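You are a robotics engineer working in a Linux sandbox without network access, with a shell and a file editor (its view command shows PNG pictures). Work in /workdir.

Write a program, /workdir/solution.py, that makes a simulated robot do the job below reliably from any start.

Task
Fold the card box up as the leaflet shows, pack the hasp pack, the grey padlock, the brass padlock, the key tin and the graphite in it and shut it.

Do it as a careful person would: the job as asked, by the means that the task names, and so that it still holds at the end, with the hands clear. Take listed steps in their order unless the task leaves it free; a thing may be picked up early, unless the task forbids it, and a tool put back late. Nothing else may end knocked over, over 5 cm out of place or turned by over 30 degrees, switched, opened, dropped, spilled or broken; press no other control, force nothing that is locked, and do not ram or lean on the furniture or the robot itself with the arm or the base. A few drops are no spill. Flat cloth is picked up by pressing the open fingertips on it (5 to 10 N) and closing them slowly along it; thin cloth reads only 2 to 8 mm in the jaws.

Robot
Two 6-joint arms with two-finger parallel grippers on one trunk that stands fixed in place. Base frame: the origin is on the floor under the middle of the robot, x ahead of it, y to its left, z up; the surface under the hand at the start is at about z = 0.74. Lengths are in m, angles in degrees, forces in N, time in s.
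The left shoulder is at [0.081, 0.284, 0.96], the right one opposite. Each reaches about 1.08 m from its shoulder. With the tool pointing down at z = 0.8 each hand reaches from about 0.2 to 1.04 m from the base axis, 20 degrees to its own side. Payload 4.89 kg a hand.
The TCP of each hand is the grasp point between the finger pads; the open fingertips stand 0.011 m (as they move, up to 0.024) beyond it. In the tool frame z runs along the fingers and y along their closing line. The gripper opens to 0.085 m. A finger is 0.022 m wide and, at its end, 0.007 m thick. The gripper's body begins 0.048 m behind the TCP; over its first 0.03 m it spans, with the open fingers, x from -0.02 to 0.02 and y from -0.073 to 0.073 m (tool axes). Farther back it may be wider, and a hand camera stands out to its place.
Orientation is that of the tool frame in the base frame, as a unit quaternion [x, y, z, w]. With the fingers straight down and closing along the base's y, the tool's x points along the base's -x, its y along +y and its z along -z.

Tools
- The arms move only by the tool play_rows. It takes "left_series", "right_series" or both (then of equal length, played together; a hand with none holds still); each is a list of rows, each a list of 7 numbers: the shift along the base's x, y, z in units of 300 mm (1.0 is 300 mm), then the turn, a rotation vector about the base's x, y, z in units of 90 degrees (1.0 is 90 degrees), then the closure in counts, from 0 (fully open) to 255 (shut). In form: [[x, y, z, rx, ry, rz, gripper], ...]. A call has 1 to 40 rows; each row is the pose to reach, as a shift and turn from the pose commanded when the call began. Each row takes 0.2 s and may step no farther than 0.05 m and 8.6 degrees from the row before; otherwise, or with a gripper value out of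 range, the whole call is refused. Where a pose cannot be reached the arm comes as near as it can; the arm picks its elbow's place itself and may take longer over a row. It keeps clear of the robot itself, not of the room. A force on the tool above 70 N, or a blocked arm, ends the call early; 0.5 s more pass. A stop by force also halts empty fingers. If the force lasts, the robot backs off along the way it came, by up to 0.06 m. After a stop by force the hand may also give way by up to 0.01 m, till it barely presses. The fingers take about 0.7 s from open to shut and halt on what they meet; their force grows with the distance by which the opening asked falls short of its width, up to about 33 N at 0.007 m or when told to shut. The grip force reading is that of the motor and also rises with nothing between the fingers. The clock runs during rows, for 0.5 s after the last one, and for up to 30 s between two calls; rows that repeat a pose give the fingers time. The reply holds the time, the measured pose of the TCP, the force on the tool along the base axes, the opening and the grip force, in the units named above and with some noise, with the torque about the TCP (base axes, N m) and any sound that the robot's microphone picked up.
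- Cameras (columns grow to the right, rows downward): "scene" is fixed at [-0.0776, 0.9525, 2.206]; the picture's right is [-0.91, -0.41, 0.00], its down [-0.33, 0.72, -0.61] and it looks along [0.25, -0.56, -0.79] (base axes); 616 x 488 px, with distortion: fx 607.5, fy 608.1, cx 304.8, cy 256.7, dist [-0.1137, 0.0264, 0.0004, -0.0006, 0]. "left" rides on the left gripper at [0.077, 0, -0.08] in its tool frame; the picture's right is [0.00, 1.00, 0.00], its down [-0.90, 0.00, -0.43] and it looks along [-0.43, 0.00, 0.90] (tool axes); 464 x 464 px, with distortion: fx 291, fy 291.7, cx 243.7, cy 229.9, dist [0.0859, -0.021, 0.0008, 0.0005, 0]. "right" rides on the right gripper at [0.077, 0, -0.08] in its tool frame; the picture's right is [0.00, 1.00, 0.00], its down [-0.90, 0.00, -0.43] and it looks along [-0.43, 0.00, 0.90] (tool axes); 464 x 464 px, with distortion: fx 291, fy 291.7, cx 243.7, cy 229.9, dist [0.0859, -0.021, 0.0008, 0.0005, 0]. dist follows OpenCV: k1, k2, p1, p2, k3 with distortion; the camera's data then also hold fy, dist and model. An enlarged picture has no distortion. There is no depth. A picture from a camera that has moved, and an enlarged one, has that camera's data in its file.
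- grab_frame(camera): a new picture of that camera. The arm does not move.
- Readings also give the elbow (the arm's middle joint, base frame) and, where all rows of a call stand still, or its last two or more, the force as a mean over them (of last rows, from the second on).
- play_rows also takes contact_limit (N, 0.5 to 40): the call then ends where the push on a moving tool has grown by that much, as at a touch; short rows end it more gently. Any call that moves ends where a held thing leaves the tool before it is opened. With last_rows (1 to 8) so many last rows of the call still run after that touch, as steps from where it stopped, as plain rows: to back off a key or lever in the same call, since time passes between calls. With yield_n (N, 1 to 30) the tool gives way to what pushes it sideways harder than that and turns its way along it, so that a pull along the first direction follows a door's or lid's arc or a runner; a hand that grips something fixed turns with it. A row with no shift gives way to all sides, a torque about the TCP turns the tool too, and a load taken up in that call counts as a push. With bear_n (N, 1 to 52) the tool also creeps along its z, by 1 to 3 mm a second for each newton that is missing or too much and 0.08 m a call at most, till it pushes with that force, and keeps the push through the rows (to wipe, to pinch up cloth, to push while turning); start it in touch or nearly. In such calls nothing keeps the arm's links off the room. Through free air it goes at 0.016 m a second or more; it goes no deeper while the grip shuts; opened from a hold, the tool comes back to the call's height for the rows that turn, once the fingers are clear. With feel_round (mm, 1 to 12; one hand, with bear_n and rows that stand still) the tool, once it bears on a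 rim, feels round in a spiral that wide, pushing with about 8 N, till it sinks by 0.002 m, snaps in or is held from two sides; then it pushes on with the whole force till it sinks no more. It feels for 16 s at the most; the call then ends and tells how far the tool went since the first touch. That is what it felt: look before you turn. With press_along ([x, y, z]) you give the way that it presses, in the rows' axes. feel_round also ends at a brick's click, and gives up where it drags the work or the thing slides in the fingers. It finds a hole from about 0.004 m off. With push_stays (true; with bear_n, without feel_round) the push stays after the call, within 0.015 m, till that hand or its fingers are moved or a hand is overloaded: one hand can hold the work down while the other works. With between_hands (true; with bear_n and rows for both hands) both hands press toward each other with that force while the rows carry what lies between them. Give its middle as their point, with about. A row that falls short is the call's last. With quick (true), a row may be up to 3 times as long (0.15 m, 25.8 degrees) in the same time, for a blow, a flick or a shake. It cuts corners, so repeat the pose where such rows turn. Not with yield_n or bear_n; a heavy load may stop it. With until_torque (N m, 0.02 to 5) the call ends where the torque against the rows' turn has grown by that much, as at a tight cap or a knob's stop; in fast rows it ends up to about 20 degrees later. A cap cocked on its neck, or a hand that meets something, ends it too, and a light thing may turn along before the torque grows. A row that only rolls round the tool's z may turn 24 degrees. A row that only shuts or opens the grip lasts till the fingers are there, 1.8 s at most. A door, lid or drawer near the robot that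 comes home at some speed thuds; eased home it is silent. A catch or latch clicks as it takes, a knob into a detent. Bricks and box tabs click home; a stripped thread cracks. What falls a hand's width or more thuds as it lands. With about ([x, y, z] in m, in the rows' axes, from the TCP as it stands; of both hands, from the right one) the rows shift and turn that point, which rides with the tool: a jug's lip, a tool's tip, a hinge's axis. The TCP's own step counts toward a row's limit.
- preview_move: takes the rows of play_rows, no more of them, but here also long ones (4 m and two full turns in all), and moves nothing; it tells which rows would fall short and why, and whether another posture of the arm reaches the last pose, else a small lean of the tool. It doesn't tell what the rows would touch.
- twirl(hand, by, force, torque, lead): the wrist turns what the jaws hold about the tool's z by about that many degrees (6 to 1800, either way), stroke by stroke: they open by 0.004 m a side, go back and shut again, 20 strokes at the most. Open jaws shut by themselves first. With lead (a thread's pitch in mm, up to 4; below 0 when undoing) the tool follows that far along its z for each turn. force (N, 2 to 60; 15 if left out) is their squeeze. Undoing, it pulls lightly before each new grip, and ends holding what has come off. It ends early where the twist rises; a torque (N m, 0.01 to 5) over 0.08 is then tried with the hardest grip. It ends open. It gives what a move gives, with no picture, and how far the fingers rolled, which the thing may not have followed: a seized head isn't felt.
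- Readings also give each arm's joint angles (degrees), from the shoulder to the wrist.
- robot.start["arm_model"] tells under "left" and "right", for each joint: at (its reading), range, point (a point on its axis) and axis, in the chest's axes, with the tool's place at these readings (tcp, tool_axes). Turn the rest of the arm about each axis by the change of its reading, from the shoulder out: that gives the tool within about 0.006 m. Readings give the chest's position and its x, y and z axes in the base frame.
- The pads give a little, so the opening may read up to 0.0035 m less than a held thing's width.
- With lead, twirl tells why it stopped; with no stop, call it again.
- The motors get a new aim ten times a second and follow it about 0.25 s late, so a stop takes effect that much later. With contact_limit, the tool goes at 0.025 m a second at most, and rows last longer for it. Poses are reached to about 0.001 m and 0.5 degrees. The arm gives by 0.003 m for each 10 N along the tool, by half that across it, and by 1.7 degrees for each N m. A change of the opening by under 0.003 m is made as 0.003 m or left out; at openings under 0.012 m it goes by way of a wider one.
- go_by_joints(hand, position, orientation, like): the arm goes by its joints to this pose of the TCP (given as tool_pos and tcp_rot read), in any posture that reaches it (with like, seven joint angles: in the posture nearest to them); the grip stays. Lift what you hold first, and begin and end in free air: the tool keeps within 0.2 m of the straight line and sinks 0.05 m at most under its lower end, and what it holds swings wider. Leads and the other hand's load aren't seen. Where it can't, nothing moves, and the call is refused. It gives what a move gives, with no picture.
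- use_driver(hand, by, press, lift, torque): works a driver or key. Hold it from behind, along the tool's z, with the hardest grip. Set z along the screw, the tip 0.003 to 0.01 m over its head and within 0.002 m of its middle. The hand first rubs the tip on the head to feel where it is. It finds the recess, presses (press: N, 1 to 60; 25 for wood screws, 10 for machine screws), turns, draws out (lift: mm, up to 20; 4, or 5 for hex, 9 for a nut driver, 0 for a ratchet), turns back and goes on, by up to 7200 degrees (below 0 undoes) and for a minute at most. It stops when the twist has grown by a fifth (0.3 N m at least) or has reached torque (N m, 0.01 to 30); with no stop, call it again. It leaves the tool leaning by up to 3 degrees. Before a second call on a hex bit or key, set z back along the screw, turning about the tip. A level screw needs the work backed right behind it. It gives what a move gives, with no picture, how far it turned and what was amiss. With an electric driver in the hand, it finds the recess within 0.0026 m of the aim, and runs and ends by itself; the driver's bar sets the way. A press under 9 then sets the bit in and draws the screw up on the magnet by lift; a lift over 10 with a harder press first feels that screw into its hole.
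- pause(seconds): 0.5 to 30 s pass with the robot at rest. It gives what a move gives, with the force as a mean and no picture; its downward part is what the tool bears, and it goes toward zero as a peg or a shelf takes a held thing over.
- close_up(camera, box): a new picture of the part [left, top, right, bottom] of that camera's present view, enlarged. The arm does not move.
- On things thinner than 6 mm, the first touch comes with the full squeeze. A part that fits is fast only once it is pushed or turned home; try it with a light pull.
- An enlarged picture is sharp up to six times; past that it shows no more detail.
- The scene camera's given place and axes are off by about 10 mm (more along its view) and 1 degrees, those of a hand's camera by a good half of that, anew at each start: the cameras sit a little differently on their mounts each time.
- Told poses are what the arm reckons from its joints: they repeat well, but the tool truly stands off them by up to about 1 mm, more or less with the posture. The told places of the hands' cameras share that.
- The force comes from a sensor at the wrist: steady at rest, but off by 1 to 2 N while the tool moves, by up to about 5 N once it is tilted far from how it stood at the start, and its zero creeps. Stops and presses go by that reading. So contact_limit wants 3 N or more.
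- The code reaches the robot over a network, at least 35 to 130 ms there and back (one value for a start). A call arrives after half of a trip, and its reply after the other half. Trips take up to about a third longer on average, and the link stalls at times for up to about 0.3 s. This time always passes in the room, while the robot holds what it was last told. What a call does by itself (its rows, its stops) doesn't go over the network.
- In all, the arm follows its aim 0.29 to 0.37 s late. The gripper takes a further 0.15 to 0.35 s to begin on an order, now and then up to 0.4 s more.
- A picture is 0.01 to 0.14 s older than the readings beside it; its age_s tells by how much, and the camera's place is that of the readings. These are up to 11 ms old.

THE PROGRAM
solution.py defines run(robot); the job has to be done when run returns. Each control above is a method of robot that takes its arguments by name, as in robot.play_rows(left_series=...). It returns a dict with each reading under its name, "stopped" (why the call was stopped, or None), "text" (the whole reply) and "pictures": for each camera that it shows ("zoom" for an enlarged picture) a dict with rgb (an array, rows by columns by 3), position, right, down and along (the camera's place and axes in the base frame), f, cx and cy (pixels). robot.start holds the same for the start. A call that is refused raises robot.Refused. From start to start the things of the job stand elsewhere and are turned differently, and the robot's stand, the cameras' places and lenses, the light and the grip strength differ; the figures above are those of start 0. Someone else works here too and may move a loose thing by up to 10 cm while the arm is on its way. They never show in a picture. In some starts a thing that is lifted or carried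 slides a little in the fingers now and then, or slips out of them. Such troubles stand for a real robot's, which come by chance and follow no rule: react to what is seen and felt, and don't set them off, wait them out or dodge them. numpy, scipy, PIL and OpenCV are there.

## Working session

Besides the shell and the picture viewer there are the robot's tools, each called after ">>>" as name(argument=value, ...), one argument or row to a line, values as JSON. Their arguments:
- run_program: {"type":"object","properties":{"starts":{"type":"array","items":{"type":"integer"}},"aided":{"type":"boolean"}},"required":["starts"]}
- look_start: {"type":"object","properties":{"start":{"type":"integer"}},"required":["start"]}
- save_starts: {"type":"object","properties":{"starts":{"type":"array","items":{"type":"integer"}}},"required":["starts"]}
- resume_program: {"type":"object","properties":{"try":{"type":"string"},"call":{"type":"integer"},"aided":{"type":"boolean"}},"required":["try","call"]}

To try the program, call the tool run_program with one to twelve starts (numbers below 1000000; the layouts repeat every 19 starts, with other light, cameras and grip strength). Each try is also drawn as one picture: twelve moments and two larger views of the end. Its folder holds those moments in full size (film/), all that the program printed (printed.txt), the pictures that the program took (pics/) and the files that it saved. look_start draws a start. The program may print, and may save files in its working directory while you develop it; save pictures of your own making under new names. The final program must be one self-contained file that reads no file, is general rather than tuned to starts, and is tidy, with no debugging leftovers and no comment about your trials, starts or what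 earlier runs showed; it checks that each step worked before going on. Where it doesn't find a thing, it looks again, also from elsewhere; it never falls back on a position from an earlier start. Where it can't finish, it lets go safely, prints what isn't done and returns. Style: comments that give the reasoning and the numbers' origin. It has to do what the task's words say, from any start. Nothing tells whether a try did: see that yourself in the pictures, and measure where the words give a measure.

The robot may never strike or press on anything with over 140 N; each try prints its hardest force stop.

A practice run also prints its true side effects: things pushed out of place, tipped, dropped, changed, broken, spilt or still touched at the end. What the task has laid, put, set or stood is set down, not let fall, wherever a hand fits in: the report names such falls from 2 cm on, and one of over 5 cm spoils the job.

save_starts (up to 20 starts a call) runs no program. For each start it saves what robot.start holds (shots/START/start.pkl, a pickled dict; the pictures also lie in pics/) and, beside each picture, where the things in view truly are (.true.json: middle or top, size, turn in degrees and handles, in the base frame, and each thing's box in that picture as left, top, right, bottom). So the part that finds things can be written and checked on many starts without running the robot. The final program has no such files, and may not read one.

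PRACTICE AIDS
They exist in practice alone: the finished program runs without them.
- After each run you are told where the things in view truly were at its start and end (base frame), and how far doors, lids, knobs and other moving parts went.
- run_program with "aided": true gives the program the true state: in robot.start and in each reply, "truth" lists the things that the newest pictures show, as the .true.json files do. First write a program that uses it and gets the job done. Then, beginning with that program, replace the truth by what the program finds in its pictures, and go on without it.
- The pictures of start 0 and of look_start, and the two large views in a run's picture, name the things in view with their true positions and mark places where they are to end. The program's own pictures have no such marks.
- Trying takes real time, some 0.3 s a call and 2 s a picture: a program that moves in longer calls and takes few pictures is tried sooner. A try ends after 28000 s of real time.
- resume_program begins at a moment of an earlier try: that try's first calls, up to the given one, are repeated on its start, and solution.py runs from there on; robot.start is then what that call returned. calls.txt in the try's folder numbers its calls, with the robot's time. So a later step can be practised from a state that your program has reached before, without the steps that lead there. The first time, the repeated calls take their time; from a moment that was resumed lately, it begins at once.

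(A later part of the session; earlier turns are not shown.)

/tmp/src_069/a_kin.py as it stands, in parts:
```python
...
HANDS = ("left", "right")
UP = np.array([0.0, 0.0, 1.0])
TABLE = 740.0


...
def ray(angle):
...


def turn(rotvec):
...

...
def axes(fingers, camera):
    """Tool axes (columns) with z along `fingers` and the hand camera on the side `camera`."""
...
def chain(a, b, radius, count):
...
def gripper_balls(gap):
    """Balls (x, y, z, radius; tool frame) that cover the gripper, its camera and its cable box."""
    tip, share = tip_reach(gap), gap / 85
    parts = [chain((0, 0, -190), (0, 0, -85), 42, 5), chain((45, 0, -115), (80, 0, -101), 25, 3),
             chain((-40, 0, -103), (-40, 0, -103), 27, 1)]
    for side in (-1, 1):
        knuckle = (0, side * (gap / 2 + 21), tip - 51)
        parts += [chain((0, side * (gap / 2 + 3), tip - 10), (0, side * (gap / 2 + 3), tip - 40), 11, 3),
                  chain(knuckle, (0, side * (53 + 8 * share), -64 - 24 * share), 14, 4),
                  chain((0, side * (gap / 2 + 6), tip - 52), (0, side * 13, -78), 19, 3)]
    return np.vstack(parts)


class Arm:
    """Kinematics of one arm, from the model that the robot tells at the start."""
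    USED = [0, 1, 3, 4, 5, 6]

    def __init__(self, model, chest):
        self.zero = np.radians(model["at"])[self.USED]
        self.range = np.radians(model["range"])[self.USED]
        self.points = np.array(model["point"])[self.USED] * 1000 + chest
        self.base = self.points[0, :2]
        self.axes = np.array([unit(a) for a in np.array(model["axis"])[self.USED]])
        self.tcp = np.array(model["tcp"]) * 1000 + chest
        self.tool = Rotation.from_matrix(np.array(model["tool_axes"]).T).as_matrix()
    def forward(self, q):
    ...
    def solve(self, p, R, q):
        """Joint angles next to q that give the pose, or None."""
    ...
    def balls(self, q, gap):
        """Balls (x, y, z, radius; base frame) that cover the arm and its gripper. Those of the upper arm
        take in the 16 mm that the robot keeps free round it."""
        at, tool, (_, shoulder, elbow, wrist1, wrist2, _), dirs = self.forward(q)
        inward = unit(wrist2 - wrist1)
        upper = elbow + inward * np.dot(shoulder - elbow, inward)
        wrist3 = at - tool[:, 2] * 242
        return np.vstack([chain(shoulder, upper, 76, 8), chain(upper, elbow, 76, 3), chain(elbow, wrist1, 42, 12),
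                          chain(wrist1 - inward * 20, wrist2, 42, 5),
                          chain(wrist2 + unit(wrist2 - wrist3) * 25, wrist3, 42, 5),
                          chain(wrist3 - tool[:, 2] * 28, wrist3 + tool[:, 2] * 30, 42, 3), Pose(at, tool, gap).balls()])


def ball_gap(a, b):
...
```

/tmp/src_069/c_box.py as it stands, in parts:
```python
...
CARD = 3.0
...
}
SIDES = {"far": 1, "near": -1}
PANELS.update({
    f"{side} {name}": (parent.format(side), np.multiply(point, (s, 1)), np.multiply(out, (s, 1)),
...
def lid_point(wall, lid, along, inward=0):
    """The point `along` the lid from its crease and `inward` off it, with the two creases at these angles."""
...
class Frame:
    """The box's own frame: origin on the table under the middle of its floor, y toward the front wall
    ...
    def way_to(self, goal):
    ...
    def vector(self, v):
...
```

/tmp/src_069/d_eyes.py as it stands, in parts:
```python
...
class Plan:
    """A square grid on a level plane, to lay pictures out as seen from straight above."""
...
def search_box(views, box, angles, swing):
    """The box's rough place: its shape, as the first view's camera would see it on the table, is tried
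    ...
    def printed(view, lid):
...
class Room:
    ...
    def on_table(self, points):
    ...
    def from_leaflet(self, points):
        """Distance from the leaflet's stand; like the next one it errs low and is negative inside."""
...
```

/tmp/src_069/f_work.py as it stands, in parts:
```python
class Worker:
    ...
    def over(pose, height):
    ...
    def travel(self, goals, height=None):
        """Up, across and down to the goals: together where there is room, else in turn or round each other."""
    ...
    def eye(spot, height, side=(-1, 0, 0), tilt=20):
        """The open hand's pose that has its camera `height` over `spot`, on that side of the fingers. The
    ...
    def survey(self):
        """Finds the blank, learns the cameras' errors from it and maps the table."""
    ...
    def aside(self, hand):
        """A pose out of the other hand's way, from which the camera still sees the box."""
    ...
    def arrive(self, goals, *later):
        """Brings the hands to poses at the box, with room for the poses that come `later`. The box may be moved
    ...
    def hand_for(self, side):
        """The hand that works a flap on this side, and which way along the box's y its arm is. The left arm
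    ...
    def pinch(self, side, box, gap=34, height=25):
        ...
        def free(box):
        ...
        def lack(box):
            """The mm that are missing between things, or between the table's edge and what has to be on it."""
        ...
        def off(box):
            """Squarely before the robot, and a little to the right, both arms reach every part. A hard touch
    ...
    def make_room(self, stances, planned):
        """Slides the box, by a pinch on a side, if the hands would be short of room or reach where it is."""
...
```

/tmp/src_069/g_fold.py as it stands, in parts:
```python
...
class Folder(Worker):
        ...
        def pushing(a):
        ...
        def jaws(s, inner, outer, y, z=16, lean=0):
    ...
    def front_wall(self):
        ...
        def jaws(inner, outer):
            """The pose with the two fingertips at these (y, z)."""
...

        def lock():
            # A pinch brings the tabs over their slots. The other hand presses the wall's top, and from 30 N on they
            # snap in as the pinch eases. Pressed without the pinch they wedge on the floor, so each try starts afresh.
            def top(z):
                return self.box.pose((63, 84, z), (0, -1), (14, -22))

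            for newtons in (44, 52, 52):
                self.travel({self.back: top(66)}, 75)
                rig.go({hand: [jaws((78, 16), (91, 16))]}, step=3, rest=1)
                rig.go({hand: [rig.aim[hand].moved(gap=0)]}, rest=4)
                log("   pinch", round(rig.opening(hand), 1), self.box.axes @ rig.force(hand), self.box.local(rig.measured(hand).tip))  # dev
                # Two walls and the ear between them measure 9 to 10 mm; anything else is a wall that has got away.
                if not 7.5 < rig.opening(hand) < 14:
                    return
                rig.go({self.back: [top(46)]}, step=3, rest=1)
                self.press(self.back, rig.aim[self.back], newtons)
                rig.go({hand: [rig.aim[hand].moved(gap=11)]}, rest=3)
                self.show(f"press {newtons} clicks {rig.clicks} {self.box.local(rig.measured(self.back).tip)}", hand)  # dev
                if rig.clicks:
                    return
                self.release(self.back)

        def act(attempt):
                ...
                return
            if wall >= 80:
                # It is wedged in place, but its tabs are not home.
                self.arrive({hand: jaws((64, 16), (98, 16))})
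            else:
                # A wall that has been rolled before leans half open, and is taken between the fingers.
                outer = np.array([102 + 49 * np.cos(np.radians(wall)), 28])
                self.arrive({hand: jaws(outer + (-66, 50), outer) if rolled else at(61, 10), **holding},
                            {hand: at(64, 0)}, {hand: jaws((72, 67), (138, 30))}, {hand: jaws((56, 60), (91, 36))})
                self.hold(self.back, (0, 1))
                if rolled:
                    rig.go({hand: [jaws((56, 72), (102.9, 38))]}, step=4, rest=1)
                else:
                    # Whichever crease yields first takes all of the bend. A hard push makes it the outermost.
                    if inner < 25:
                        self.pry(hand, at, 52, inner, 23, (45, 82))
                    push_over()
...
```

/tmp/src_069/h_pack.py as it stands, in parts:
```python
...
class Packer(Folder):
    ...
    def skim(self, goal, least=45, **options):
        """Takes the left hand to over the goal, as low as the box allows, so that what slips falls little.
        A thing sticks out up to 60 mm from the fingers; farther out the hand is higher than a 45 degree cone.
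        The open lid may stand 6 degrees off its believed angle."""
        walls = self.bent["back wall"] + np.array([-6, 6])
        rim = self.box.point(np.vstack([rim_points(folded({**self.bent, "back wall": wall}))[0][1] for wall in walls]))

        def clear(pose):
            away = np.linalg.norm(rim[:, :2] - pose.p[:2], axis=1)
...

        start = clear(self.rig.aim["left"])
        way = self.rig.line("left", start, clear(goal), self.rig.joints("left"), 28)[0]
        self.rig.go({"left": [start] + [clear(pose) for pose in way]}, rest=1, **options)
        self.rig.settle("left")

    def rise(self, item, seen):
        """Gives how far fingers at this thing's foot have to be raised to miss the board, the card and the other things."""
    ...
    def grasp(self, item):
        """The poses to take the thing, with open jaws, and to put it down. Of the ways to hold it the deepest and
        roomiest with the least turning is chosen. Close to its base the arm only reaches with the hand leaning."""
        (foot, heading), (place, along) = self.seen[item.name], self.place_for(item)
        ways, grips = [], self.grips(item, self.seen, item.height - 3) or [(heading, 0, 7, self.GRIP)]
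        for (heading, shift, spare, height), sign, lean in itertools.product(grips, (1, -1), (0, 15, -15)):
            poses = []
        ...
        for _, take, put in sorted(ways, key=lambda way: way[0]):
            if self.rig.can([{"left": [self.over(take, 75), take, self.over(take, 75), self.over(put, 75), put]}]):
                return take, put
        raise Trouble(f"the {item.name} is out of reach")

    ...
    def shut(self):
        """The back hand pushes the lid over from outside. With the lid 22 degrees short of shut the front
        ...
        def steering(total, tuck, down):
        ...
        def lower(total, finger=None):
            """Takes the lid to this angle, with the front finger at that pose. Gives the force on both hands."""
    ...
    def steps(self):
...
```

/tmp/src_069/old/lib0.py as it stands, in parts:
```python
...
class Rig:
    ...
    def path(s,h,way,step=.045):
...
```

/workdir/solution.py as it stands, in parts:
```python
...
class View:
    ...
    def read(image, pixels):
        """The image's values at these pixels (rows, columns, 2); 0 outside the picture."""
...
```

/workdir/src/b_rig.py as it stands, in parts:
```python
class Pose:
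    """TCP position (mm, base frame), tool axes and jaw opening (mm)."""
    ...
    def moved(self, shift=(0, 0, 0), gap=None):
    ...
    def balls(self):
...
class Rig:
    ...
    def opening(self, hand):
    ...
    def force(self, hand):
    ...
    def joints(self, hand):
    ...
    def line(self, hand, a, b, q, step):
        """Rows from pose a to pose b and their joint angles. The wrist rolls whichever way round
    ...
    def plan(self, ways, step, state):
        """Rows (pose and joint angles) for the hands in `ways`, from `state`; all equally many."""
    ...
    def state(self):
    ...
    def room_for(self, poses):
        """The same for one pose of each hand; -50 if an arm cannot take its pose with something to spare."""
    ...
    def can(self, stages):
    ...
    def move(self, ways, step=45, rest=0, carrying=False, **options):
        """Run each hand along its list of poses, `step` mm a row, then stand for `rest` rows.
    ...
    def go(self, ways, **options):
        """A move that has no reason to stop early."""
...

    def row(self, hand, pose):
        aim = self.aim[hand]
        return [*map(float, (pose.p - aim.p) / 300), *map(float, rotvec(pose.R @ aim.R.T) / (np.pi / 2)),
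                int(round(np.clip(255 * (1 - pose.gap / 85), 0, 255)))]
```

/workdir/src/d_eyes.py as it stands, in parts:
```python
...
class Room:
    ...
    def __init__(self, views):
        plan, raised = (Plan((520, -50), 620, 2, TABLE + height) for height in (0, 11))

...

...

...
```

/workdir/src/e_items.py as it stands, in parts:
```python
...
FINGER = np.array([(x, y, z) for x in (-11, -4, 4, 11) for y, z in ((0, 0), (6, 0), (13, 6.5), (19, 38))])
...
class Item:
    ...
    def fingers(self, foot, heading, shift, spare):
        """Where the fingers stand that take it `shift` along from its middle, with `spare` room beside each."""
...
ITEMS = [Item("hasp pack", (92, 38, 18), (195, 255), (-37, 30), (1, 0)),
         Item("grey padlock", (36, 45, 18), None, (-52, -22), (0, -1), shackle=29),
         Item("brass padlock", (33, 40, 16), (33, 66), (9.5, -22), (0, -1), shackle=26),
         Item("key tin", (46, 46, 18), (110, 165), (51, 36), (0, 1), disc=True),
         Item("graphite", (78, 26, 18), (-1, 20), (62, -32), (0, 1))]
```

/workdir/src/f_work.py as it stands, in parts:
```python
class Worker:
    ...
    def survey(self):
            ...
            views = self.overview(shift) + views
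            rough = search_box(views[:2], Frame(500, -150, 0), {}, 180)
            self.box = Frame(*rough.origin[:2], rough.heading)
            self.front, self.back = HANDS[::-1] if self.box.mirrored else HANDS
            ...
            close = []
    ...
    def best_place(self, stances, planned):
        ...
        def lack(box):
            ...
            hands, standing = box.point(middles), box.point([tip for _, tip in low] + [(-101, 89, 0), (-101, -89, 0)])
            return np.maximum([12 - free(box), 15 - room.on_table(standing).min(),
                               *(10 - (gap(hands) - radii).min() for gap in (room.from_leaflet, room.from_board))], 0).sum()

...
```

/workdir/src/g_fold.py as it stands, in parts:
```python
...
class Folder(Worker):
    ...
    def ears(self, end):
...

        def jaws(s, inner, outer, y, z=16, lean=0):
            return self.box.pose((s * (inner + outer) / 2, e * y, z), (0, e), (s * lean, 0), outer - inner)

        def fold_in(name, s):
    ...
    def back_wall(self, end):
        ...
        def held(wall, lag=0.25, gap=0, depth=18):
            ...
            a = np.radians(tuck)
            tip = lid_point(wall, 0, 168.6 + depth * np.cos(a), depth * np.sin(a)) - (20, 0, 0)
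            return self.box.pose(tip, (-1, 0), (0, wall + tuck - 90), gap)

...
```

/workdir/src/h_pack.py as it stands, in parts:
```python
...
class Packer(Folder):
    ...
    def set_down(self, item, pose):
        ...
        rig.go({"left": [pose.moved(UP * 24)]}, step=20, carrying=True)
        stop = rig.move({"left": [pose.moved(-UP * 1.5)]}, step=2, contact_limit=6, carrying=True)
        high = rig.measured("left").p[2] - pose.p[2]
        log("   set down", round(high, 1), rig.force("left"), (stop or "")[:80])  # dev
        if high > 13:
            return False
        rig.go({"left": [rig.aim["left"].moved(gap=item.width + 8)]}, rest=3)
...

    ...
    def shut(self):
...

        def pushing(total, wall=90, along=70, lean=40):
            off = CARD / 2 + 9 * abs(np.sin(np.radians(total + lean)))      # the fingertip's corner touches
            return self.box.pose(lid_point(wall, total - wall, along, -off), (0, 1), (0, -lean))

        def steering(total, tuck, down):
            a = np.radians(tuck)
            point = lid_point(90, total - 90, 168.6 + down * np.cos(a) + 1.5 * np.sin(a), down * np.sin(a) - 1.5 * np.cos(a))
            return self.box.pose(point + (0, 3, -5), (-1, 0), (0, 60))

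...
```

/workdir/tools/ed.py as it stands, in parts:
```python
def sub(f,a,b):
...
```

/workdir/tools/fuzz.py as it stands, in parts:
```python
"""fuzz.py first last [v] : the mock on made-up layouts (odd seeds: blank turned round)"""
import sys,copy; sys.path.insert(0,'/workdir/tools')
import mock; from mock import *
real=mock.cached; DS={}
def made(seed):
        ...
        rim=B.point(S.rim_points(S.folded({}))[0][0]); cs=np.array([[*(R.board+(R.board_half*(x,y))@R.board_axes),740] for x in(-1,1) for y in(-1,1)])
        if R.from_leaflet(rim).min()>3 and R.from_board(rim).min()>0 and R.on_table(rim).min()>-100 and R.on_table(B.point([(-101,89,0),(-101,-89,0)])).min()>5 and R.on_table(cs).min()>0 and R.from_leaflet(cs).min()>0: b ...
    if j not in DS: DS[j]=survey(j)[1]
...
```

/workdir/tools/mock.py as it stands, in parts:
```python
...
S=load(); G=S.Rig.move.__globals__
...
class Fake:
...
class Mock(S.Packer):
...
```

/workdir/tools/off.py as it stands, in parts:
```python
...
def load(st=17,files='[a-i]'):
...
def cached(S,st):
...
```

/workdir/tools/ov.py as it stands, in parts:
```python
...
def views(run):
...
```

```bash
cd /workdir && python3 - <<'E'
import sys; sys.path.insert(0,'/workdir/tools')
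from ed import *
sub('g_fold.py','''        def lock():
            # A pinch''','''        def top(z, lean=22):
            """The other hand on the wall's top, leaning away from the pinch."""
            return self.box.pose((63, 84, z), (0, -1), (14, -lean))

        def lock():
            # A pinch''')
sub('g_fold.py','''            def top(z):
                return self.box.pose((63, 84, z), (0, -1), (14, -22))

            for newtons in (44, 52, 52):
                self.travel({self.back: top(66)}, 75)''','''            # An arm that is at the end of its reach has to lean more.
            lean = next((a for a in (22, 30) if rig.room_for({hand: rig.aim[hand], self.back: top(46, a)}) > 0), 36)
            for newtons in (44, 52, 52):
                self.travel({self.back: top(66, lean)}, 75)''')
sub('g_fold.py','rig.go({self.back: [top(46)]}, step=3, rest=1)','rig.go({self.back: [top(46, lean)]}, step=3, rest=1)')
sub('g_fold.py','''{hand: jaws((56, 60), (91, 36))})''','''{hand: jaws((56, 60), (91, 36))},
                            {hand: jaws((78, 16), (91, 16)), self.back: top(46)})''')
E
cat > /tmp/f2.py <<'E'
import sys; sys.path.insert(0,'/workdir/tools')
from fuzz import *
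np.set_printoptions(precision=0,suppress=True)
for seed in map(int,sys.argv[1:]):
    i,B,R,M,d=made(seed); mock.cached=lambda S,st:(B,R,M)
    j=Mock(Fake(int(i))); j.st=int(i); j.d=d
    def sc():
        raise RuntimeError(sys.exc_info()[1])
    j.stand_clear=sc
    try:
        for name,step in j.steps(): step()
    except Exception as e:
        print(seed,name,e,'leaflet foot',round(R.foot),'ends',np.array(R.ends),'box',j.box.origin,'board',R.board)
        tb=e.args[0].__traceback__ if e.args and isinstance(e.args[0],Exception) else e.__traceback__
        while tb.tb_next:
            tb=tb.tb_next; L=tb.tb_frame.f_locals
            if tb.tb_frame.f_code.co_name=='move':
                st=j.rig.state()
                for (pose,q) in j.rig.plan(L['ways'],L['step'],st)['left']:
                    b=j.rig.arms['left'].balls(q,pose.gap); lf=R.from_leaflet(b[:,:3])-b[:,3]
                    print('  ',pose.tip,pose.R[:,0]*10,'arm %.0f leaf %.0f ball %d/%d'%(S.ball_gap(b,j.rig.arms['right'].balls(st['right'][1],85)),lf.min(),lf.argmin(),len(b)))
            if tb.tb_frame.f_code.co_name=='grasp':
                for c,t,p in sorted(L['ways'],key=lambda w:w[0])[::8][:8]:
                    print('  ',round(c),t.tip,t.R[:,0]*10,[j.rig.room_for({'left':x,'right':j.rig.aim['right']}).__round__() for x in (t,p)],'leaf %.0f'%(R.from_leaflet(t.balls()[:,:3])-t.balls()[:,3]).min())
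E
OMP_NUM_THREADS=1 python3 /tmp/f2.py 4 30
```

```text
4 pack the brass padlock there is no room for the arms leaflet foot 632 ends [-438.  -17.] box [ 470. -160.  740.] board [639. 288.]
   [741. 283. 785.] [ 9.  4. -3.] arm 421 leaf 139 ball 61/65
   [728. 260. 786.] [ 8.  5. -3.] arm 421 leaf 120 ball 61/65
   [715. 236. 787.] [ 8.  5. -2.] arm 420 leaf 101 ball 61/65
   [702. 213. 788.] [ 8.  6. -2.] arm 419 leaf 82 ball 61/65
   [689. 190. 789.] [ 8.  6. -2.] arm 416 leaf 63 ball 61/65
   [676. 167. 791.] [ 7.  6. -2.] arm 413 leaf 44 ball 61/65
   [662. 143. 792.] [ 7.  7. -2.] arm 408 leaf 26 ball 61/65
   [649. 120. 793.] [ 6.  7. -2.] arm 402 leaf 7 ball 61/65
   [636.  97. 794.] [ 6.  8. -2.] arm 395 leaf -6 ball 58/65
   [623.  74. 795.] [ 6.  8. -2.] arm 387 leaf 7 ball 58/65
   [610.  50. 796.] [ 5.  8. -2.] arm 378 leaf 21 ball 58/65
   [597.  27. 797.] [ 5.  9. -2.] arm 369 leaf 28 ball 43/65
   [584.   4. 798.] [ 4.  9. -2.] arm 360 leaf 47 ball 43/65
   [571. -19. 810.] [ 4.  9. -2.] arm 352 leaf 69 ball 58/65
   [558. -43. 811.] [ 3.  9. -2.] arm 329 leaf 83 ball 58/65
   [545. -66. 811.] [ 3.  9. -2.] arm 307 leaf 96 ball 58/65
   [532. -89. 811.] [ 2.  9. -2.] arm 286 leaf 110 ball 58/65
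   [ 519. -112.  811.] [ 2. 10. -2.] arm 265 leaf 124 ball 58/65
   [ 506. -136.  810.] [ 1. 10. -2.] arm 246 leaf 138 ball 58/65
   [ 493. -159.  807.] [ 1. 10. -3.] arm 230 leaf 150 ball 58/65
   [ 479. -182.  808.] [-0. 10. -3.] arm 211 leaf 165 ball 58/65
30 pack the graphite the graphite is out of reach leaflet foot 676 ends [-348.   73.] box [ 500. -160.  740.] board [602. 123.]
   6 [679.  80. 756.] [-8. -7.  0.] [-7, 78] leaf -7
   10 [679.  80. 755.] [-8. -7.  0.] [-5, 78] leaf -5
   12 [686.  86. 755.] [8. 7. 0.] [-8, 78] leaf -8
   14 [693.  92. 755.] [8. 7. 0.] [-9, 78] leaf -9
   22 [679.  80. 758.] [7. 6. 3.] [0, 79] leaf -0
   24 [686.  86. 758.] [7. 6. 3.] [-4, 79] leaf -4
   25 [693.  92. 758.] [-7. -6.  3.] [4, 63] leaf 4
   26 [679.  80. 757.] [7. 6. 3.] [2, 79] leaf 2
```

```bash
cd /workdir && python3 - <<'E'
import sys; sys.path.insert(0,'/workdir/tools')
from ed import *
sub('h_pack.py','''        way = self.rig.line("left", start, clear(goal), self.rig.joints("left"), 28)[0]
        self.rig.go({"left": [start] + [clear(pose) for pose in way]}, rest=1, **options)
''','''        line = self.rig.line("left", start, clear(goal), self.rig.joints("left"), 28)[0]
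        # Where the leaflet's end is in the way, the hand swings out toward the robot.
        bow = np.outer(np.sin(np.linspace(0, np.pi, len(line) + 1)[1:]), (-1, 0, 0))
        ways = [{"left": [start] + [clear(pose.moved(out)) for pose, out in zip(line, far * bow)]} for far in (0, 40, 80, 120)]
        self.rig.go(next((way for way in ways if self.rig.can([way])), ways[0]), rest=1, **options)
''')
sub('h_pack.py','''            if self.rig.can([{"left": [self.over(take, 75), take, self.over(take, 75), self.over(put, 75), put]}]):
''','''            if all(self.rig.room_for({**self.rig.aim, "left": self.over(pose, up)}) > 4 for pose in (take, put) for up in (0, 75)):
''')
from off import *
S=load(); out=[]
for st in range(19):
    B,R,M=cached(S,st); e=np.array([[*(R.board+(R.board_half*(x,y))@R.board_axes),740] for x in np.linspace(-1,1,9) for y in np.linspace(-1,1,9)])
    out.append((round(R.from_leaflet(e).min()),round(R.on_table(e).min())))
print(sorted(out))
E
sed -i 's/R.from_leaflet(cs).min()>0: break/R.from_leaflet(cs).min()>0: break/' tools/fuzz.py; OMP_NUM_THREADS=1 timeout 570 python3 tools/fuzz.py 0 80
```

```text
[(48, 120), (52, 163), (71, 54), (72, 148), (76, 198), (80, 136), (81, 29), (82, 33), (84, 98), (88, 131), (99, 95), (102, 119), (110, 26), (111, 99), (141, 77), (145, 138), (149, 50), (150, 15), (160, 63)]
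seed 30 at [ 381. -232.] 79 leaf 108 table -4 board [602. 123.] |   pack the graphite: FAIL     pack the graphite: PRINT the graphite is out of reach @act>take>grasp
seed 35 at [ 345. -266.] 272 leaf 147 table 3 board [370. 283.] |   pack the graphite: FAIL     pack the graphite: PRINT the graphite is out of reach @act>take>grasp
failed: usual 1 turned 1 of 80
```

```bash
cd /workdir && python3 - <<'E'
import sys; sys.path.insert(0,'/workdir/tools')
from ed import *
sub('h_pack.py','(1, -1), (0, 15, -15)):','(1, -1), (0, 15, -15, 28)):')
sub('h_pack.py','''is chosen. Close to its base the arm only reaches with the hand leaning."""''','''is chosen. Close to its base the arm only reaches with the hand leaning;
        toward its camera that is 15 degrees at most, or the camera would meet the box."""''')
E
sed -i 's/R.from_leaflet(cs).min()>0: break/R.from_leaflet(np.linspace(cs[[0,0,3,3]],cs[[1,2,1,2]],9)).min()>35: break/' tools/fuzz.py
(OMP_NUM_THREADS=1 python3 tools/fuzz.py 0 300 > /tmp/fuzz1.txt 2>&1; cat /tmp/fuzz1.txt)
```

```text
Still running in the background as job /tmp/bash_jobs.1000/a7308ef6c56d (pid 12748).
```

```bash
cat /tmp/fuzz1.txt; ls /tmp/bash_jobs.1000/a7308ef6c56d; pgrep -fa fuzz.py | head
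```

```text
seed 35 at [ 345. -266.] 272 leaf 147 table 3 board [370. 283.] |   pack the graphite: FAIL     pack the graphite: PRINT the graphite is out of reach @act>take>grasp
seed 97 at [ 404. -233.] 296 leaf 42 table -81 board [389. 292.] |   pack the brass padlock: FAIL     pack the brass padlock: PRINT the left arm cannot reach [308. 341. 826.] @act>take>skim>line
failed: usual 0 turned 2 of 300
pid
rc
stderr
stdout
waiter
```

```bash
cd /workdir && cat > /tmp/f3.py <<'E'
import sys; sys.path.insert(0,'/workdir/tools')
from fuzz import *
np.set_printoptions(precision=0,suppress=True)
B,R,M=real(S,0); j=Mock(Fake(0)); j.st=0; j.d=survey(0)[1]
for name,step in j.steps()[:9]: step()
j.travel({'right':j.aside('right')})
arm=j.rig.arms['left']; print(arm.base,np.degrees(arm.range))
for lean in (0,15,-15,28):
  for z in (14,75):
    out=[]
    for hd in range(0,360,30):       # camera's direction, 0 = away from the base
        for r in range(330,120,-5):
            a=np.radians(-20); Rm=S.axes(-S.UP,np.array([*S.ray(a+np.radians(hd)),0]))@S.turn((0,np.radians(lean),0))
            tip=np.array([*(arm.base+r*S.ray(a)),740+z])
            if j.rig.room_for({**j.rig.aim,'left':S.Pose(tip-Rm[:,2]*20,Rm,50)})<=4: break
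        out.append(r+5)
    print(lean,z,out)
for seed in (35,97):
    i,B,R,M,d=made(seed); print(seed,[(it.name,round(np.linalg.norm(np.array(d[it.name]['centre'][:2])*1000-arm.base)),round((d[it.name]['yaw']+(90 if it.shackle else 0)+20)%180)) for it in S.ITEMS])
print('on table',[round(float(R.on_table(np.array([x,300.,0])))) for x in (250,300)])
E
OMP_NUM_THREADS=1 python3 /tmp/f3.py
```

```text
[ 60. 420.] [[-170.  170.]
 [ -95.  112.]
 [   2.  164.]
 [ -66.  273.]
 [-170.  170.]
 [-175.  175.]]
0 14 [285, 335, 285, 285, 285, 285, 285, 285, 285, 285, 285, 285]
0 75 [250, 335, 250, 250, 250, 250, 250, 250, 250, 250, 250, 250]
15 14 [335, 335, 320, 280, 245, 220, 210, 215, 235, 270, 315, 335]
15 75 [335, 335, 295, 255, 210, 180, 165, 170, 190, 225, 280, 320]
-15 14 [210, 335, 235, 270, 315, 335, 335, 335, 320, 280, 245, 220]
-15 75 [165, 335, 190, 225, 280, 320, 335, 330, 295, 255, 210, 180]
28 14 [335, 335, 330, 265, 205, 165, 150, 155, 185, 245, 330, 335]
28 75 [335, 335, 320, 245, 170, 130, 130, 130, 135, 190, 290, 335]
35 [('hasp pack', 322, 75), ('grey padlock', 420, 165), ('brass padlock', 408, 165), ('key tin', 315, 75), ('graphite', 253, 75)]
97 [('hasp pack', 354, 109), ('grey padlock', 305, 19), ('brass padlock', 267, 19), ('key tin', 421, 109), ('graphite', 424, 109)]
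on table [12, 62]
```

```bash
cd /workdir && cat > /tmp/f4.py <<'E'
import sys; sys.path.insert(0,'/workdir/tools')
from fuzz import *
np.set_printoptions(precision=0,suppress=True)
i,B,R,M,d=made(97); mock.cached=lambda S,st:(B,R,M)
j=Mock(Fake(int(i))); j.st=int(i); j.d=d
def sc(): raise RuntimeError(sys.exc_info()[1])
j.stand_clear=sc
try:
    for name,step in j.steps(): step()
except RuntimeError as e:
    tb=e.args[0].__traceback__
    while tb.tb_next: tb=tb.tb_next
    L=tb.tb_frame.f_locals; arm=L['arm']
    print(np.degrees(L['q']),L['a'].R[:,2]*100,L['b'].R[:,2]*100,np.degrees(L['short']),L['t'],np.degrees(L['now']))
    print('static',np.degrees(arm.solve(L['b'].p,L['b'].R,L['q'])))
E
OMP_NUM_THREADS=1 python3 /tmp/f4.py
```

```text
[ 54.  48.  59. 108.  90. 144.] [   0.   -0. -100.] [-26.   1. -97.] -88.84992770996878 0.9696969696969697 [  -6.   -8.  146.  124.   92. -179.]
static [-10.  -9. 147. 124.  93. 169.]
```

```bash
cd /workdir && python3 - <<'E'
import sys; sys.path.insert(0,'/workdir/tools')
from ed import *
sub('h_pack.py','''            if all(self.rig.room_for({**self.rig.aim, "left": self.over(pose, up)}) > 4 for pose in (take, put) for up in (0, 75)):
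                return take, put
''','''            way = [self.over(take, 75), take, self.over(take, 75), self.over(put, 75), put]
            if all(self.rig.room_for({**self.rig.aim, "left": pose}) > 4 for pose in way):
                with contextlib.suppress(Trouble):
                    self.rig.plan({"left": way}, 28, self.rig.state())
                    return take, put
''')
E
OMP_NUM_THREADS=1 python3 tools/fuzz.py 96 98; OMP_NUM_THREADS=1 timeout 400 python3 tools/mock.py | cut -c1-110 | grep -v "^[0-9]* clock [0-9]* calls [0-9]* pics [0-9]* cpu [0-9]* minR {'left': [0-9]*, 'right': 3[3-9][0-9]}$"; python3 tools/build.py final; python3 -m pyflakes solution.py 2>&1 | head; awk 'length>125' solution.py | wc -l; awk 'length>120' solution.py | wc -l; grep -n -E "log\(|show\(|compare|SHOW|truth|open\(" solution.py
```

```text
failed: usual 0 turned 0 of 2
0 clock 698 calls 279 pics 96 cpu 9 minR {'left': 508, 'right': 319}
6 clock 667 calls 271 pics 90 cpu 9 minR {'left': 629, 'right': 337} 
  find the blank: PRINT survey 170 no free way was found for the arms
1796 lines
python3.13: No module named pyflakes
9
24
457:        shade = np.log(self.read(self.rgb[..., 1], pixels) + 8)
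624:        shade = np.log(view.read(view.rgb[..., 1], pixels) + 8)
```

```bash
cd /workdir && for f in src/[a-i]_*.py; do awk -v f=$(basename $f) 'length>120 && !/# dev$/ {print f":"FNR": "$0}' $f; done; python3 - <<'E'
import ast,collections,re
s=open('/workdir/solution.py').read(); t=ast.parse(s)
words=collections.Counter(re.findall(r'[A-Za-z_]\w*',s))
print('once:',sorted({n.name for n in ast.walk(t) if isinstance(n,(ast.FunctionDef,ast.ClassDef)) and words[n.name]<2}|{n.attr for n in ast.walk(t) if isinstance(n,ast.Attribute) and isinstance(n.ctx,ast.Store) and words[n.attr]<2}))
for f in ast.walk(t):
    if isinstance(f,ast.FunctionDef):
        st={n.id for n in ast.walk(f) if isinstance(n,ast.Name) and isinstance(n.ctx,ast.Store)}|{a.arg for a in f.args.args}
        ld={n.id for n in ast.walk(f) if isinstance(n,ast.Name) and isinstance(n.ctx,ast.Load)}
        if st-ld-{'_','self'}: print(f.name,f.lineno,st-ld-{'_','self'})
E
```

```text
a_kin.py:125:                           chain(wrist3 - tool[:, 2] * 28, wrist3 + tool[:, 2] * 30, 42, 3), Pose(at, tool, gap).balls()])
b_rig.py:93:                 rooms.append(min([ball_gap(*balls.values())] + [room(balls[h]) for room in self.obstacles for h in ways]))
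d_eyes.py:242:     likeness, lid = max((np.sum(printed(views[0], lid) * printed(views[1], lid)), lid) for lid in np.arange(55, 100, 0.5))
e_items.py:35:             own = (hue > self.hues[0]) & (hue < self.hues[1]) & ~pale & ((abs(hue - 32) > 8) | (abs(colour - 0.65) < 0.13))
f_work.py:23:         for level, aside, order in itertools.product((height, max(height, 300)), (0, 70, 150), (None, HANDS, HANDS[::-1])):
f_work.py:94:                 goals = {hand: self.eye(self.box.point((0, -77 + e * away, 0)), height, self.box.vector((0, e * side, 0)), tilt)
f_work.py:223:                                *(10 - (gap(hands) - radii).min() for gap in (room.from_leaflet, room.from_board))], 0).sum()
f_work.py:235:             return np.abs(box.point((0, -77, 0))[:2] - (500, -235)) @ (0.3, 0.15) + 90 * abs(box.axes[1, 0]) + max([0] + near)
f_work.py:244:         for cost, place in sorted(((10 * lack(place) + off(place), place) for place in places), key=lambda pair: pair[0]):
f_work.py:265:             self.rig.go({hand: [self.pinch(side, box, 0, 25.5)[hand] for box in self.box.way_to(goal)]}, step=15, rest=1)
g_fold.py:137:             self.rig.go({hand: [jaws(s, *a) for a in ((77, 104, 70), (66, 116, 76), (66, 116, 104), (66, 116, 112, 75))]}, step=14)
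h_pack.py:37:         """Where a thing's foot rests. The one in turn may have fallen on others, and stays there if they bear its middle."""
h_pack.py:41:         on_top = item is ITEMS[len(self.inside)] and len(borne) and cv2.pointPolygonTest(cv2.convexHull(borne), foot[:2], True) > -1
h_pack.py:94:         ways = [{"left": [start] + [clear(pose.moved(out)) for pose, out in zip(line, far * bow)]} for far in (0, 40, 80, 120)]
h_pack.py:99:         """Gives how far fingers at this thing's foot have to be raised to miss the board, the card and the other things."""
h_pack.py:103:         return lambda fingers: max(np.max(top + 1 - fingers[apart(fingers) < 2, 2], initial=self.GRIP) for apart, top in levels)
h_pack.py:114:         for x, y, turned in sorted(itertools.product(range(-120, 121, 4), range(-100, 101, 4), (0, 30)), key=np.linalg.norm):
h_pack.py:152:         """Makes room for the fingers by the shortest push, on the thing or on a neighbour, that does it, if any does."""
h_pack.py:159:             height = rise(start + np.vstack([FINGER, FINGER * (1, -1, 1)]) @ turn(UP * (heading + np.radians(degrees + 90))).T)
h_pack.py:244:             self.make_room([{"left": self.box.pose((*item.place, 12), (0, self.hand_for("near")[1]), gap=50)}], self.box)
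h_pack.py:314:             point = lid_point(90, total - 90, 168.6 + down * np.cos(a) + 1.5 * np.sin(a), down * np.sin(a) - 1.5 * np.cos(a))
h_pack.py:339:             self.arrive({hand: pushing(min(wall + lid, 158) - 14, wall - 14, along, 55), self.front: steering(158, 5, 70)},
h_pack.py:349:             rig.go({self.front: [steering(max(wall + lid, 158), *a) for a in ((5, 47), (29, 31), (57, 30), (85, 26))]}, step=5)
h_pack.py:355:                 if all(lower(total + 2, steering(total, tuck, down)) < jammed for total, down in ((163, 20), (166, 18), (169, 17))):
once: []
balls 115 {'dirs'}
set_down 1607 {'stop'}
act 1155 {'attempt'}
act 1216 {'attempt'}
act 1290 {'attempt'}
```

```bash
cd /workdir && python3 tools/build.py >/dev/null && OMP_NUM_THREADS=1 python3 tools/mock.py 0 6 14 16 | sort > /tmp/m0.txt; python3 - <<'E'
import sys; sys.path.insert(0,'/workdir/tools')
from ed import *
# a_kin
sub('a_kin.py','''        at, tool, (_, shoulder, elbow, wrist1, wrist2, _), dirs = self.forward(q)''','''        at, tool, (_, shoulder, elbow, wrist1, wrist2, _), _ = self.forward(q)''')
sub('a_kin.py','''chain(wrist3 - tool[:, 2] * 28, wrist3 + tool[:, 2] * 30, 42, 3), Pose(at, tool, gap).balls()])''','''chain(wrist3 - tool[:, 2] * 28, wrist3 + tool[:, 2] * 30, 42, 3),
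                          Pose(at, tool, gap).balls()])''')
sub('a_kin.py','TABLE = 740.0\n',"TABLE = 740.0       # the table's top, as stated\n")
sub('a_kin.py','    USED = [0, 1, 3, 4, 5, 6]\n','    USED = [0, 1, 3, 4, 5, 6]       # of the seven angles that are told, the third never changes\n')
sub('a_kin.py','''"""Balls (x, y, z, radius; tool frame) that cover the gripper, its camera and its cable box."""''','''"""Balls (x, y, z, radius; tool frame) that cover the gripper, its camera and its cable box,
    by the stated sizes and the gripper's outline in the pictures."""''')
# b_rig
sub('b_rig.py','''                rooms.append(min([ball_gap(*balls.values())] + [room(balls[h]) for room in self.obstacles for h in ways]))''','''                rooms.append(min([room(balls[h]) for room in self.obstacles for h in ways]
                                 + [ball_gap(*balls.values())]))''')
sub('b_rig.py','''    def row(self, hand, pose):
''','''    def row(self, hand, pose):
        """A row counts in units of 300 mm, of 90 degrees and of 1/255 of the 85 mm opening."""
''')
# c_box
sub('c_box.py','''SIDES = {"far": 1, "near": -1}
''','''LID = 168.6         # from the lid's crease to the tuck's
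MIDDLE = -77        # the y of the flat blank's middle
SIDES = {"far": 1, "near": -1}
''')
# d_eyes
sub('d_eyes.py','''    likeness, lid = max((np.sum(printed(views[0], lid) * printed(views[1], lid)), lid) for lid in np.arange(55, 100, 0.5))''','''    likeness, lid = max((np.sum(printed(views[0], a) * printed(views[1], a)), a) for a in np.arange(55, 100, 0.5))''')
sub('d_eyes.py','''        plan, raised = (Plan((520, -50), 620, 2, TABLE + height) for height in (0, 11))''','''        # The map takes in all that the arms can reach, at the level of the table and of the board's top.
        plan, raised = (Plan((520, -50), 620, 2, TABLE + height) for height in (0, 11))''')
# e_items
sub('e_items.py','''            own = (hue > self.hues[0]) & (hue < self.hues[1]) & ~pale & ((abs(hue - 32) > 8) | (abs(colour - 0.65) < 0.13))''','''            ground = (abs(hue - 32) <= 8) & (abs(colour - 0.65) >= 0.13)
            own = (hue > self.hues[0]) & (hue < self.hues[1]) & ~pale & ~ground''')
# f_work
sub('f_work.py','''        for level, aside, order in itertools.product((height, max(height, 300)), (0, 70, 150), (None, HANDS, HANDS[::-1])):''','''        levels = height, max(height, 300)       # the second is over the leaflet
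        for level, aside, order in itertools.product(levels, (0, 70, 150), (None, HANDS, HANDS[::-1])):''')
sub('f_work.py','''                goals = {hand: self.eye(self.box.point((0, -77 + e * away, 0)), height, self.box.vector((0, e * side, 0)), tilt)
''','''                goals = {hand: self.eye(self.box.point((0, MIDDLE + e * away, 0)), height,
                                        self.box.vector((0, e * side, 0)), tilt)
''')
sub('f_work.py','''            rough = search_box(views[:2], Frame(500, -150, 0), {}, 180)
''','''            rough = search_box(views[:2], Frame(500, -150, 0), {}, 180)     # anywhere in reach, turned any way
''')
sub('f_work.py','''            return np.maximum([12 - free(box), 15 - room.on_table(standing).min(),
                               *(10 - (gap(hands) - radii).min() for gap in (room.from_leaflet, room.from_board))], 0).sum()''','''            tight = [10 - (gap(hands) - radii).min() for gap in (room.from_leaflet, room.from_board)]
            return np.maximum([12 - free(box), 15 - room.on_table(standing).min(), *tight], 0).sum()''')
sub('f_work.py','''            return np.abs(box.point((0, -77, 0))[:2] - (500, -235)) @ (0.3, 0.15) + 90 * abs(box.axes[1, 0]) + max([0] + near)''','''            aside = np.abs(box.point((0, MIDDLE, 0))[:2] - (500, -235)) @ (0.3, 0.15)
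            return aside + 90 * abs(box.axes[1, 0]) + max([0] + near)''')
sub('f_work.py','''        for cost, place in sorted(((10 * lack(place) + off(place), place) for place in places), key=lambda pair: pair[0]):''','''        costs = [10 * lack(place) + off(place) for place in places]
        for cost, place in sorted(zip(costs, places), key=lambda pair: pair[0]):''')
sub('f_work.py','''            self.rig.go({hand: [self.pinch(side, box, 0, 25.5)[hand] for box in self.box.way_to(goal)]}, step=15, rest=1)''','''            way = [self.pinch(side, box, 0, 25.5)[hand] for box in self.box.way_to(goal)]
            self.rig.go({hand: way}, step=15, rest=1)''')
# g_fold
sub('g_fold.py','''            self.rig.go({hand: [jaws(s, *a) for a in ((77, 104, 70), (66, 116, 76), (66, 116, 104), (66, 116, 112, 75))]}, step=14)''','''            back = (77, 104, 70), (66, 116, 76), (66, 116, 104), (66, 116, 112, 75)
            self.rig.go({hand: [jaws(s, *a) for a in back]}, step=14)''')
sub('g_fold.py','''        def jaws(s, inner, outer, y, z=16, lean=0):
''','''        def jaws(s, inner, outer, y, z=16, lean=0):
            """The pose with the two pads this far out from the box's middle; the side stands at 101 mm."""
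''')
sub('g_fold.py','168.6 + depth','LID + depth')
# h_pack
sub('h_pack.py','''"""Where a thing's foot rests. The one in turn may have fallen on others, and stays there if they bear its middle."""''','''"""Where a thing's foot rests. The one in turn may have fallen on others, and stays there
        if they bear its middle."""''')
sub('h_pack.py','''        on_top = item is ITEMS[len(self.inside)] and len(borne) and cv2.pointPolygonTest(cv2.convexHull(borne), foot[:2], True) > -1
''','''        on_top = (item is ITEMS[len(self.inside)] and len(borne)
                  and cv2.pointPolygonTest(cv2.convexHull(borne), foot[:2], True) > -1)
''')
sub('h_pack.py','''        ways = [{"left": [start] + [clear(pose.moved(out)) for pose, out in zip(line, far * bow)]} for far in (0, 40, 80, 120)]''','''        ways = [{"left": [start] + [clear(pose.moved(out)) for pose, out in zip(line, far * bow)]}
                for far in (0, 40, 80, 120)]''')
sub('h_pack.py','''"""Gives how far fingers at this thing's foot have to be raised to miss the board, the card and the other things."""''','''"""Gives how far fingers at this thing's foot have to be raised to miss board, card and other things."""''')
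sub('h_pack.py','''        return lambda fingers: max(np.max(top + 1 - fingers[apart(fingers) < 2, 2], initial=self.GRIP) for apart, top in levels)''','''        return lambda fingers: max(np.max(top + 1 - fingers[apart(fingers) < 2, 2], initial=self.GRIP)
                                   for apart, top in levels)''')
sub('h_pack.py','''        for x, y, turned in sorted(itertools.product(range(-120, 121, 4), range(-100, 101, 4), (0, 30)), key=np.linalg.norm):
''','''        changes = itertools.product(range(-120, 121, 4), range(-100, 101, 4), (0, 30))      # a quarter turn counts 30
        for x, y, turned in sorted(changes, key=np.linalg.norm):
''')
sub('h_pack.py','''"""Makes room for the fingers by the shortest push, on the thing or on a neighbour, that does it, if any does."""''','''"""Makes room for the fingers by the shortest push on the thing or a neighbour that does it, if any does."""''')
sub('h_pack.py','''            height = rise(start + np.vstack([FINGER, FINGER * (1, -1, 1)]) @ turn(UP * (heading + np.radians(degrees + 90))).T)
''','''            shut = np.vstack([FINGER, FINGER * (1, -1, 1)]) @ turn(UP * (heading + np.radians(degrees + 90))).T
            height = rise(start + shut)
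''')
sub('h_pack.py','''            self.make_room([{"left": self.box.pose((*item.place, 12), (0, self.hand_for("near")[1]), gap=50)}], self.box)
''','''            placing = self.box.pose((*item.place, 12), (0, self.hand_for("near")[1]), gap=50)
            self.make_room([{"left": placing}], self.box)
''')
sub('h_pack.py','''            a = np.radians(tuck)
            point = lid_point(90, total - 90, 168.6 + down * np.cos(a) + 1.5 * np.sin(a), down * np.sin(a) - 1.5 * np.cos(a))
''','''            """The front finger on the outside of the tuck, `down` from its crease, with the tuck at this angle."""
            a = np.radians(tuck)
            point = lid_point(90, total - 90, *((LID, 0) + down * ray(a) + CARD / 2 * ray(a - np.pi / 2)))
''')
sub('h_pack.py','''        def pushing(total, wall=90, along=70, lean=40):
''','''        def pushing(total, wall=90, along=70, lean=40):
            """The back finger on the outside of the lid; `total` is the lid's angle from lying open, 180 when shut."""
''')
sub('h_pack.py','''            self.arrive({hand: pushing(min(wall + lid, 158) - 14, wall - 14, along, 55), self.front: steering(158, 5, 70)},
                        {hand: pushing(170), self.front: steering(169, 119, 17)})''','''            behind = pushing(min(wall + lid, 158) - 14, wall - 14, along, 55)
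            self.arrive({hand: behind, self.front: steering(158, 5, 70)},
                        {hand: pushing(170), self.front: steering(169, 119, 17)})''')
sub('h_pack.py','''            rig.go({self.front: [steering(max(wall + lid, 158), *a) for a in ((5, 47), (29, 31), (57, 30), (85, 26))]}, step=5)''','''            way = [steering(max(wall + lid, 158), *a) for a in ((5, 47), (29, 31), (57, 30), (85, 26))]
            rig.go({self.front: way}, step=5)''')
sub('h_pack.py','''                if all(lower(total + 2, steering(total, tuck, down)) < jammed for total, down in ((163, 20), (166, 18), (169, 17))):''','''                if all(lower(total + 2, steering(total, tuck, down)) < jammed
                       for total, down in ((163, 20), (166, 18), (169, 17))):''')
sub('h_pack.py','''        stop = rig.move({"left": [pose.moved(-UP * 1.5)]}''','''        rig.move({"left": [pose.moved(-UP * 1.5)]}''')
sub('h_pack.py',''', rig.force("left"), (stop or "")[:80])  # dev''',''', rig.force("left"))  # dev''')
sub('h_pack.py','''        if high > 13:
            return False''','''        if high > 13:       # it rests on another thing, or on a wall
            return False''')
E
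python3 tools/build.py >/dev/null && OMP_NUM_THREADS=1 python3 tools/mock.py 0 6 14 16 | sort > /tmp/m1.txt; diff <(sed 's/cpu [0-9]*//' /tmp/m0.txt) <(sed 's/cpu [0-9]*//' /tmp/m1.txt) && echo same; python3 tools/build.py final; awk 'length>120' solution.py; OMP_NUM_THREADS=1 python3 tools/iterr.py | cut -c1-60
```

```text
same
1823 lines
now
   hasp pack      n=84 rms 1.4 0.9 max 4.2 2.7 toward cam -1
   grey padlock   n=78 rms 2.7 1.1 max 5.0 3.3 toward cam 0.
   brass padlock  n=77 rms 1.4 0.8 max 3.2 2.1 toward cam 0.
   key tin        n=77 rms 1.5 1.4 max 5.4 4.8 toward cam -0
   graphite       n=98 rms 1.1 1.1 max 3.0 4.2 toward cam -0
```

```bash
cd /workdir && cp -r src /tmp/src_070 && cp solution.py /tmp/final_070.py
grep -c "# dev" solution.py
```

```text
0
```

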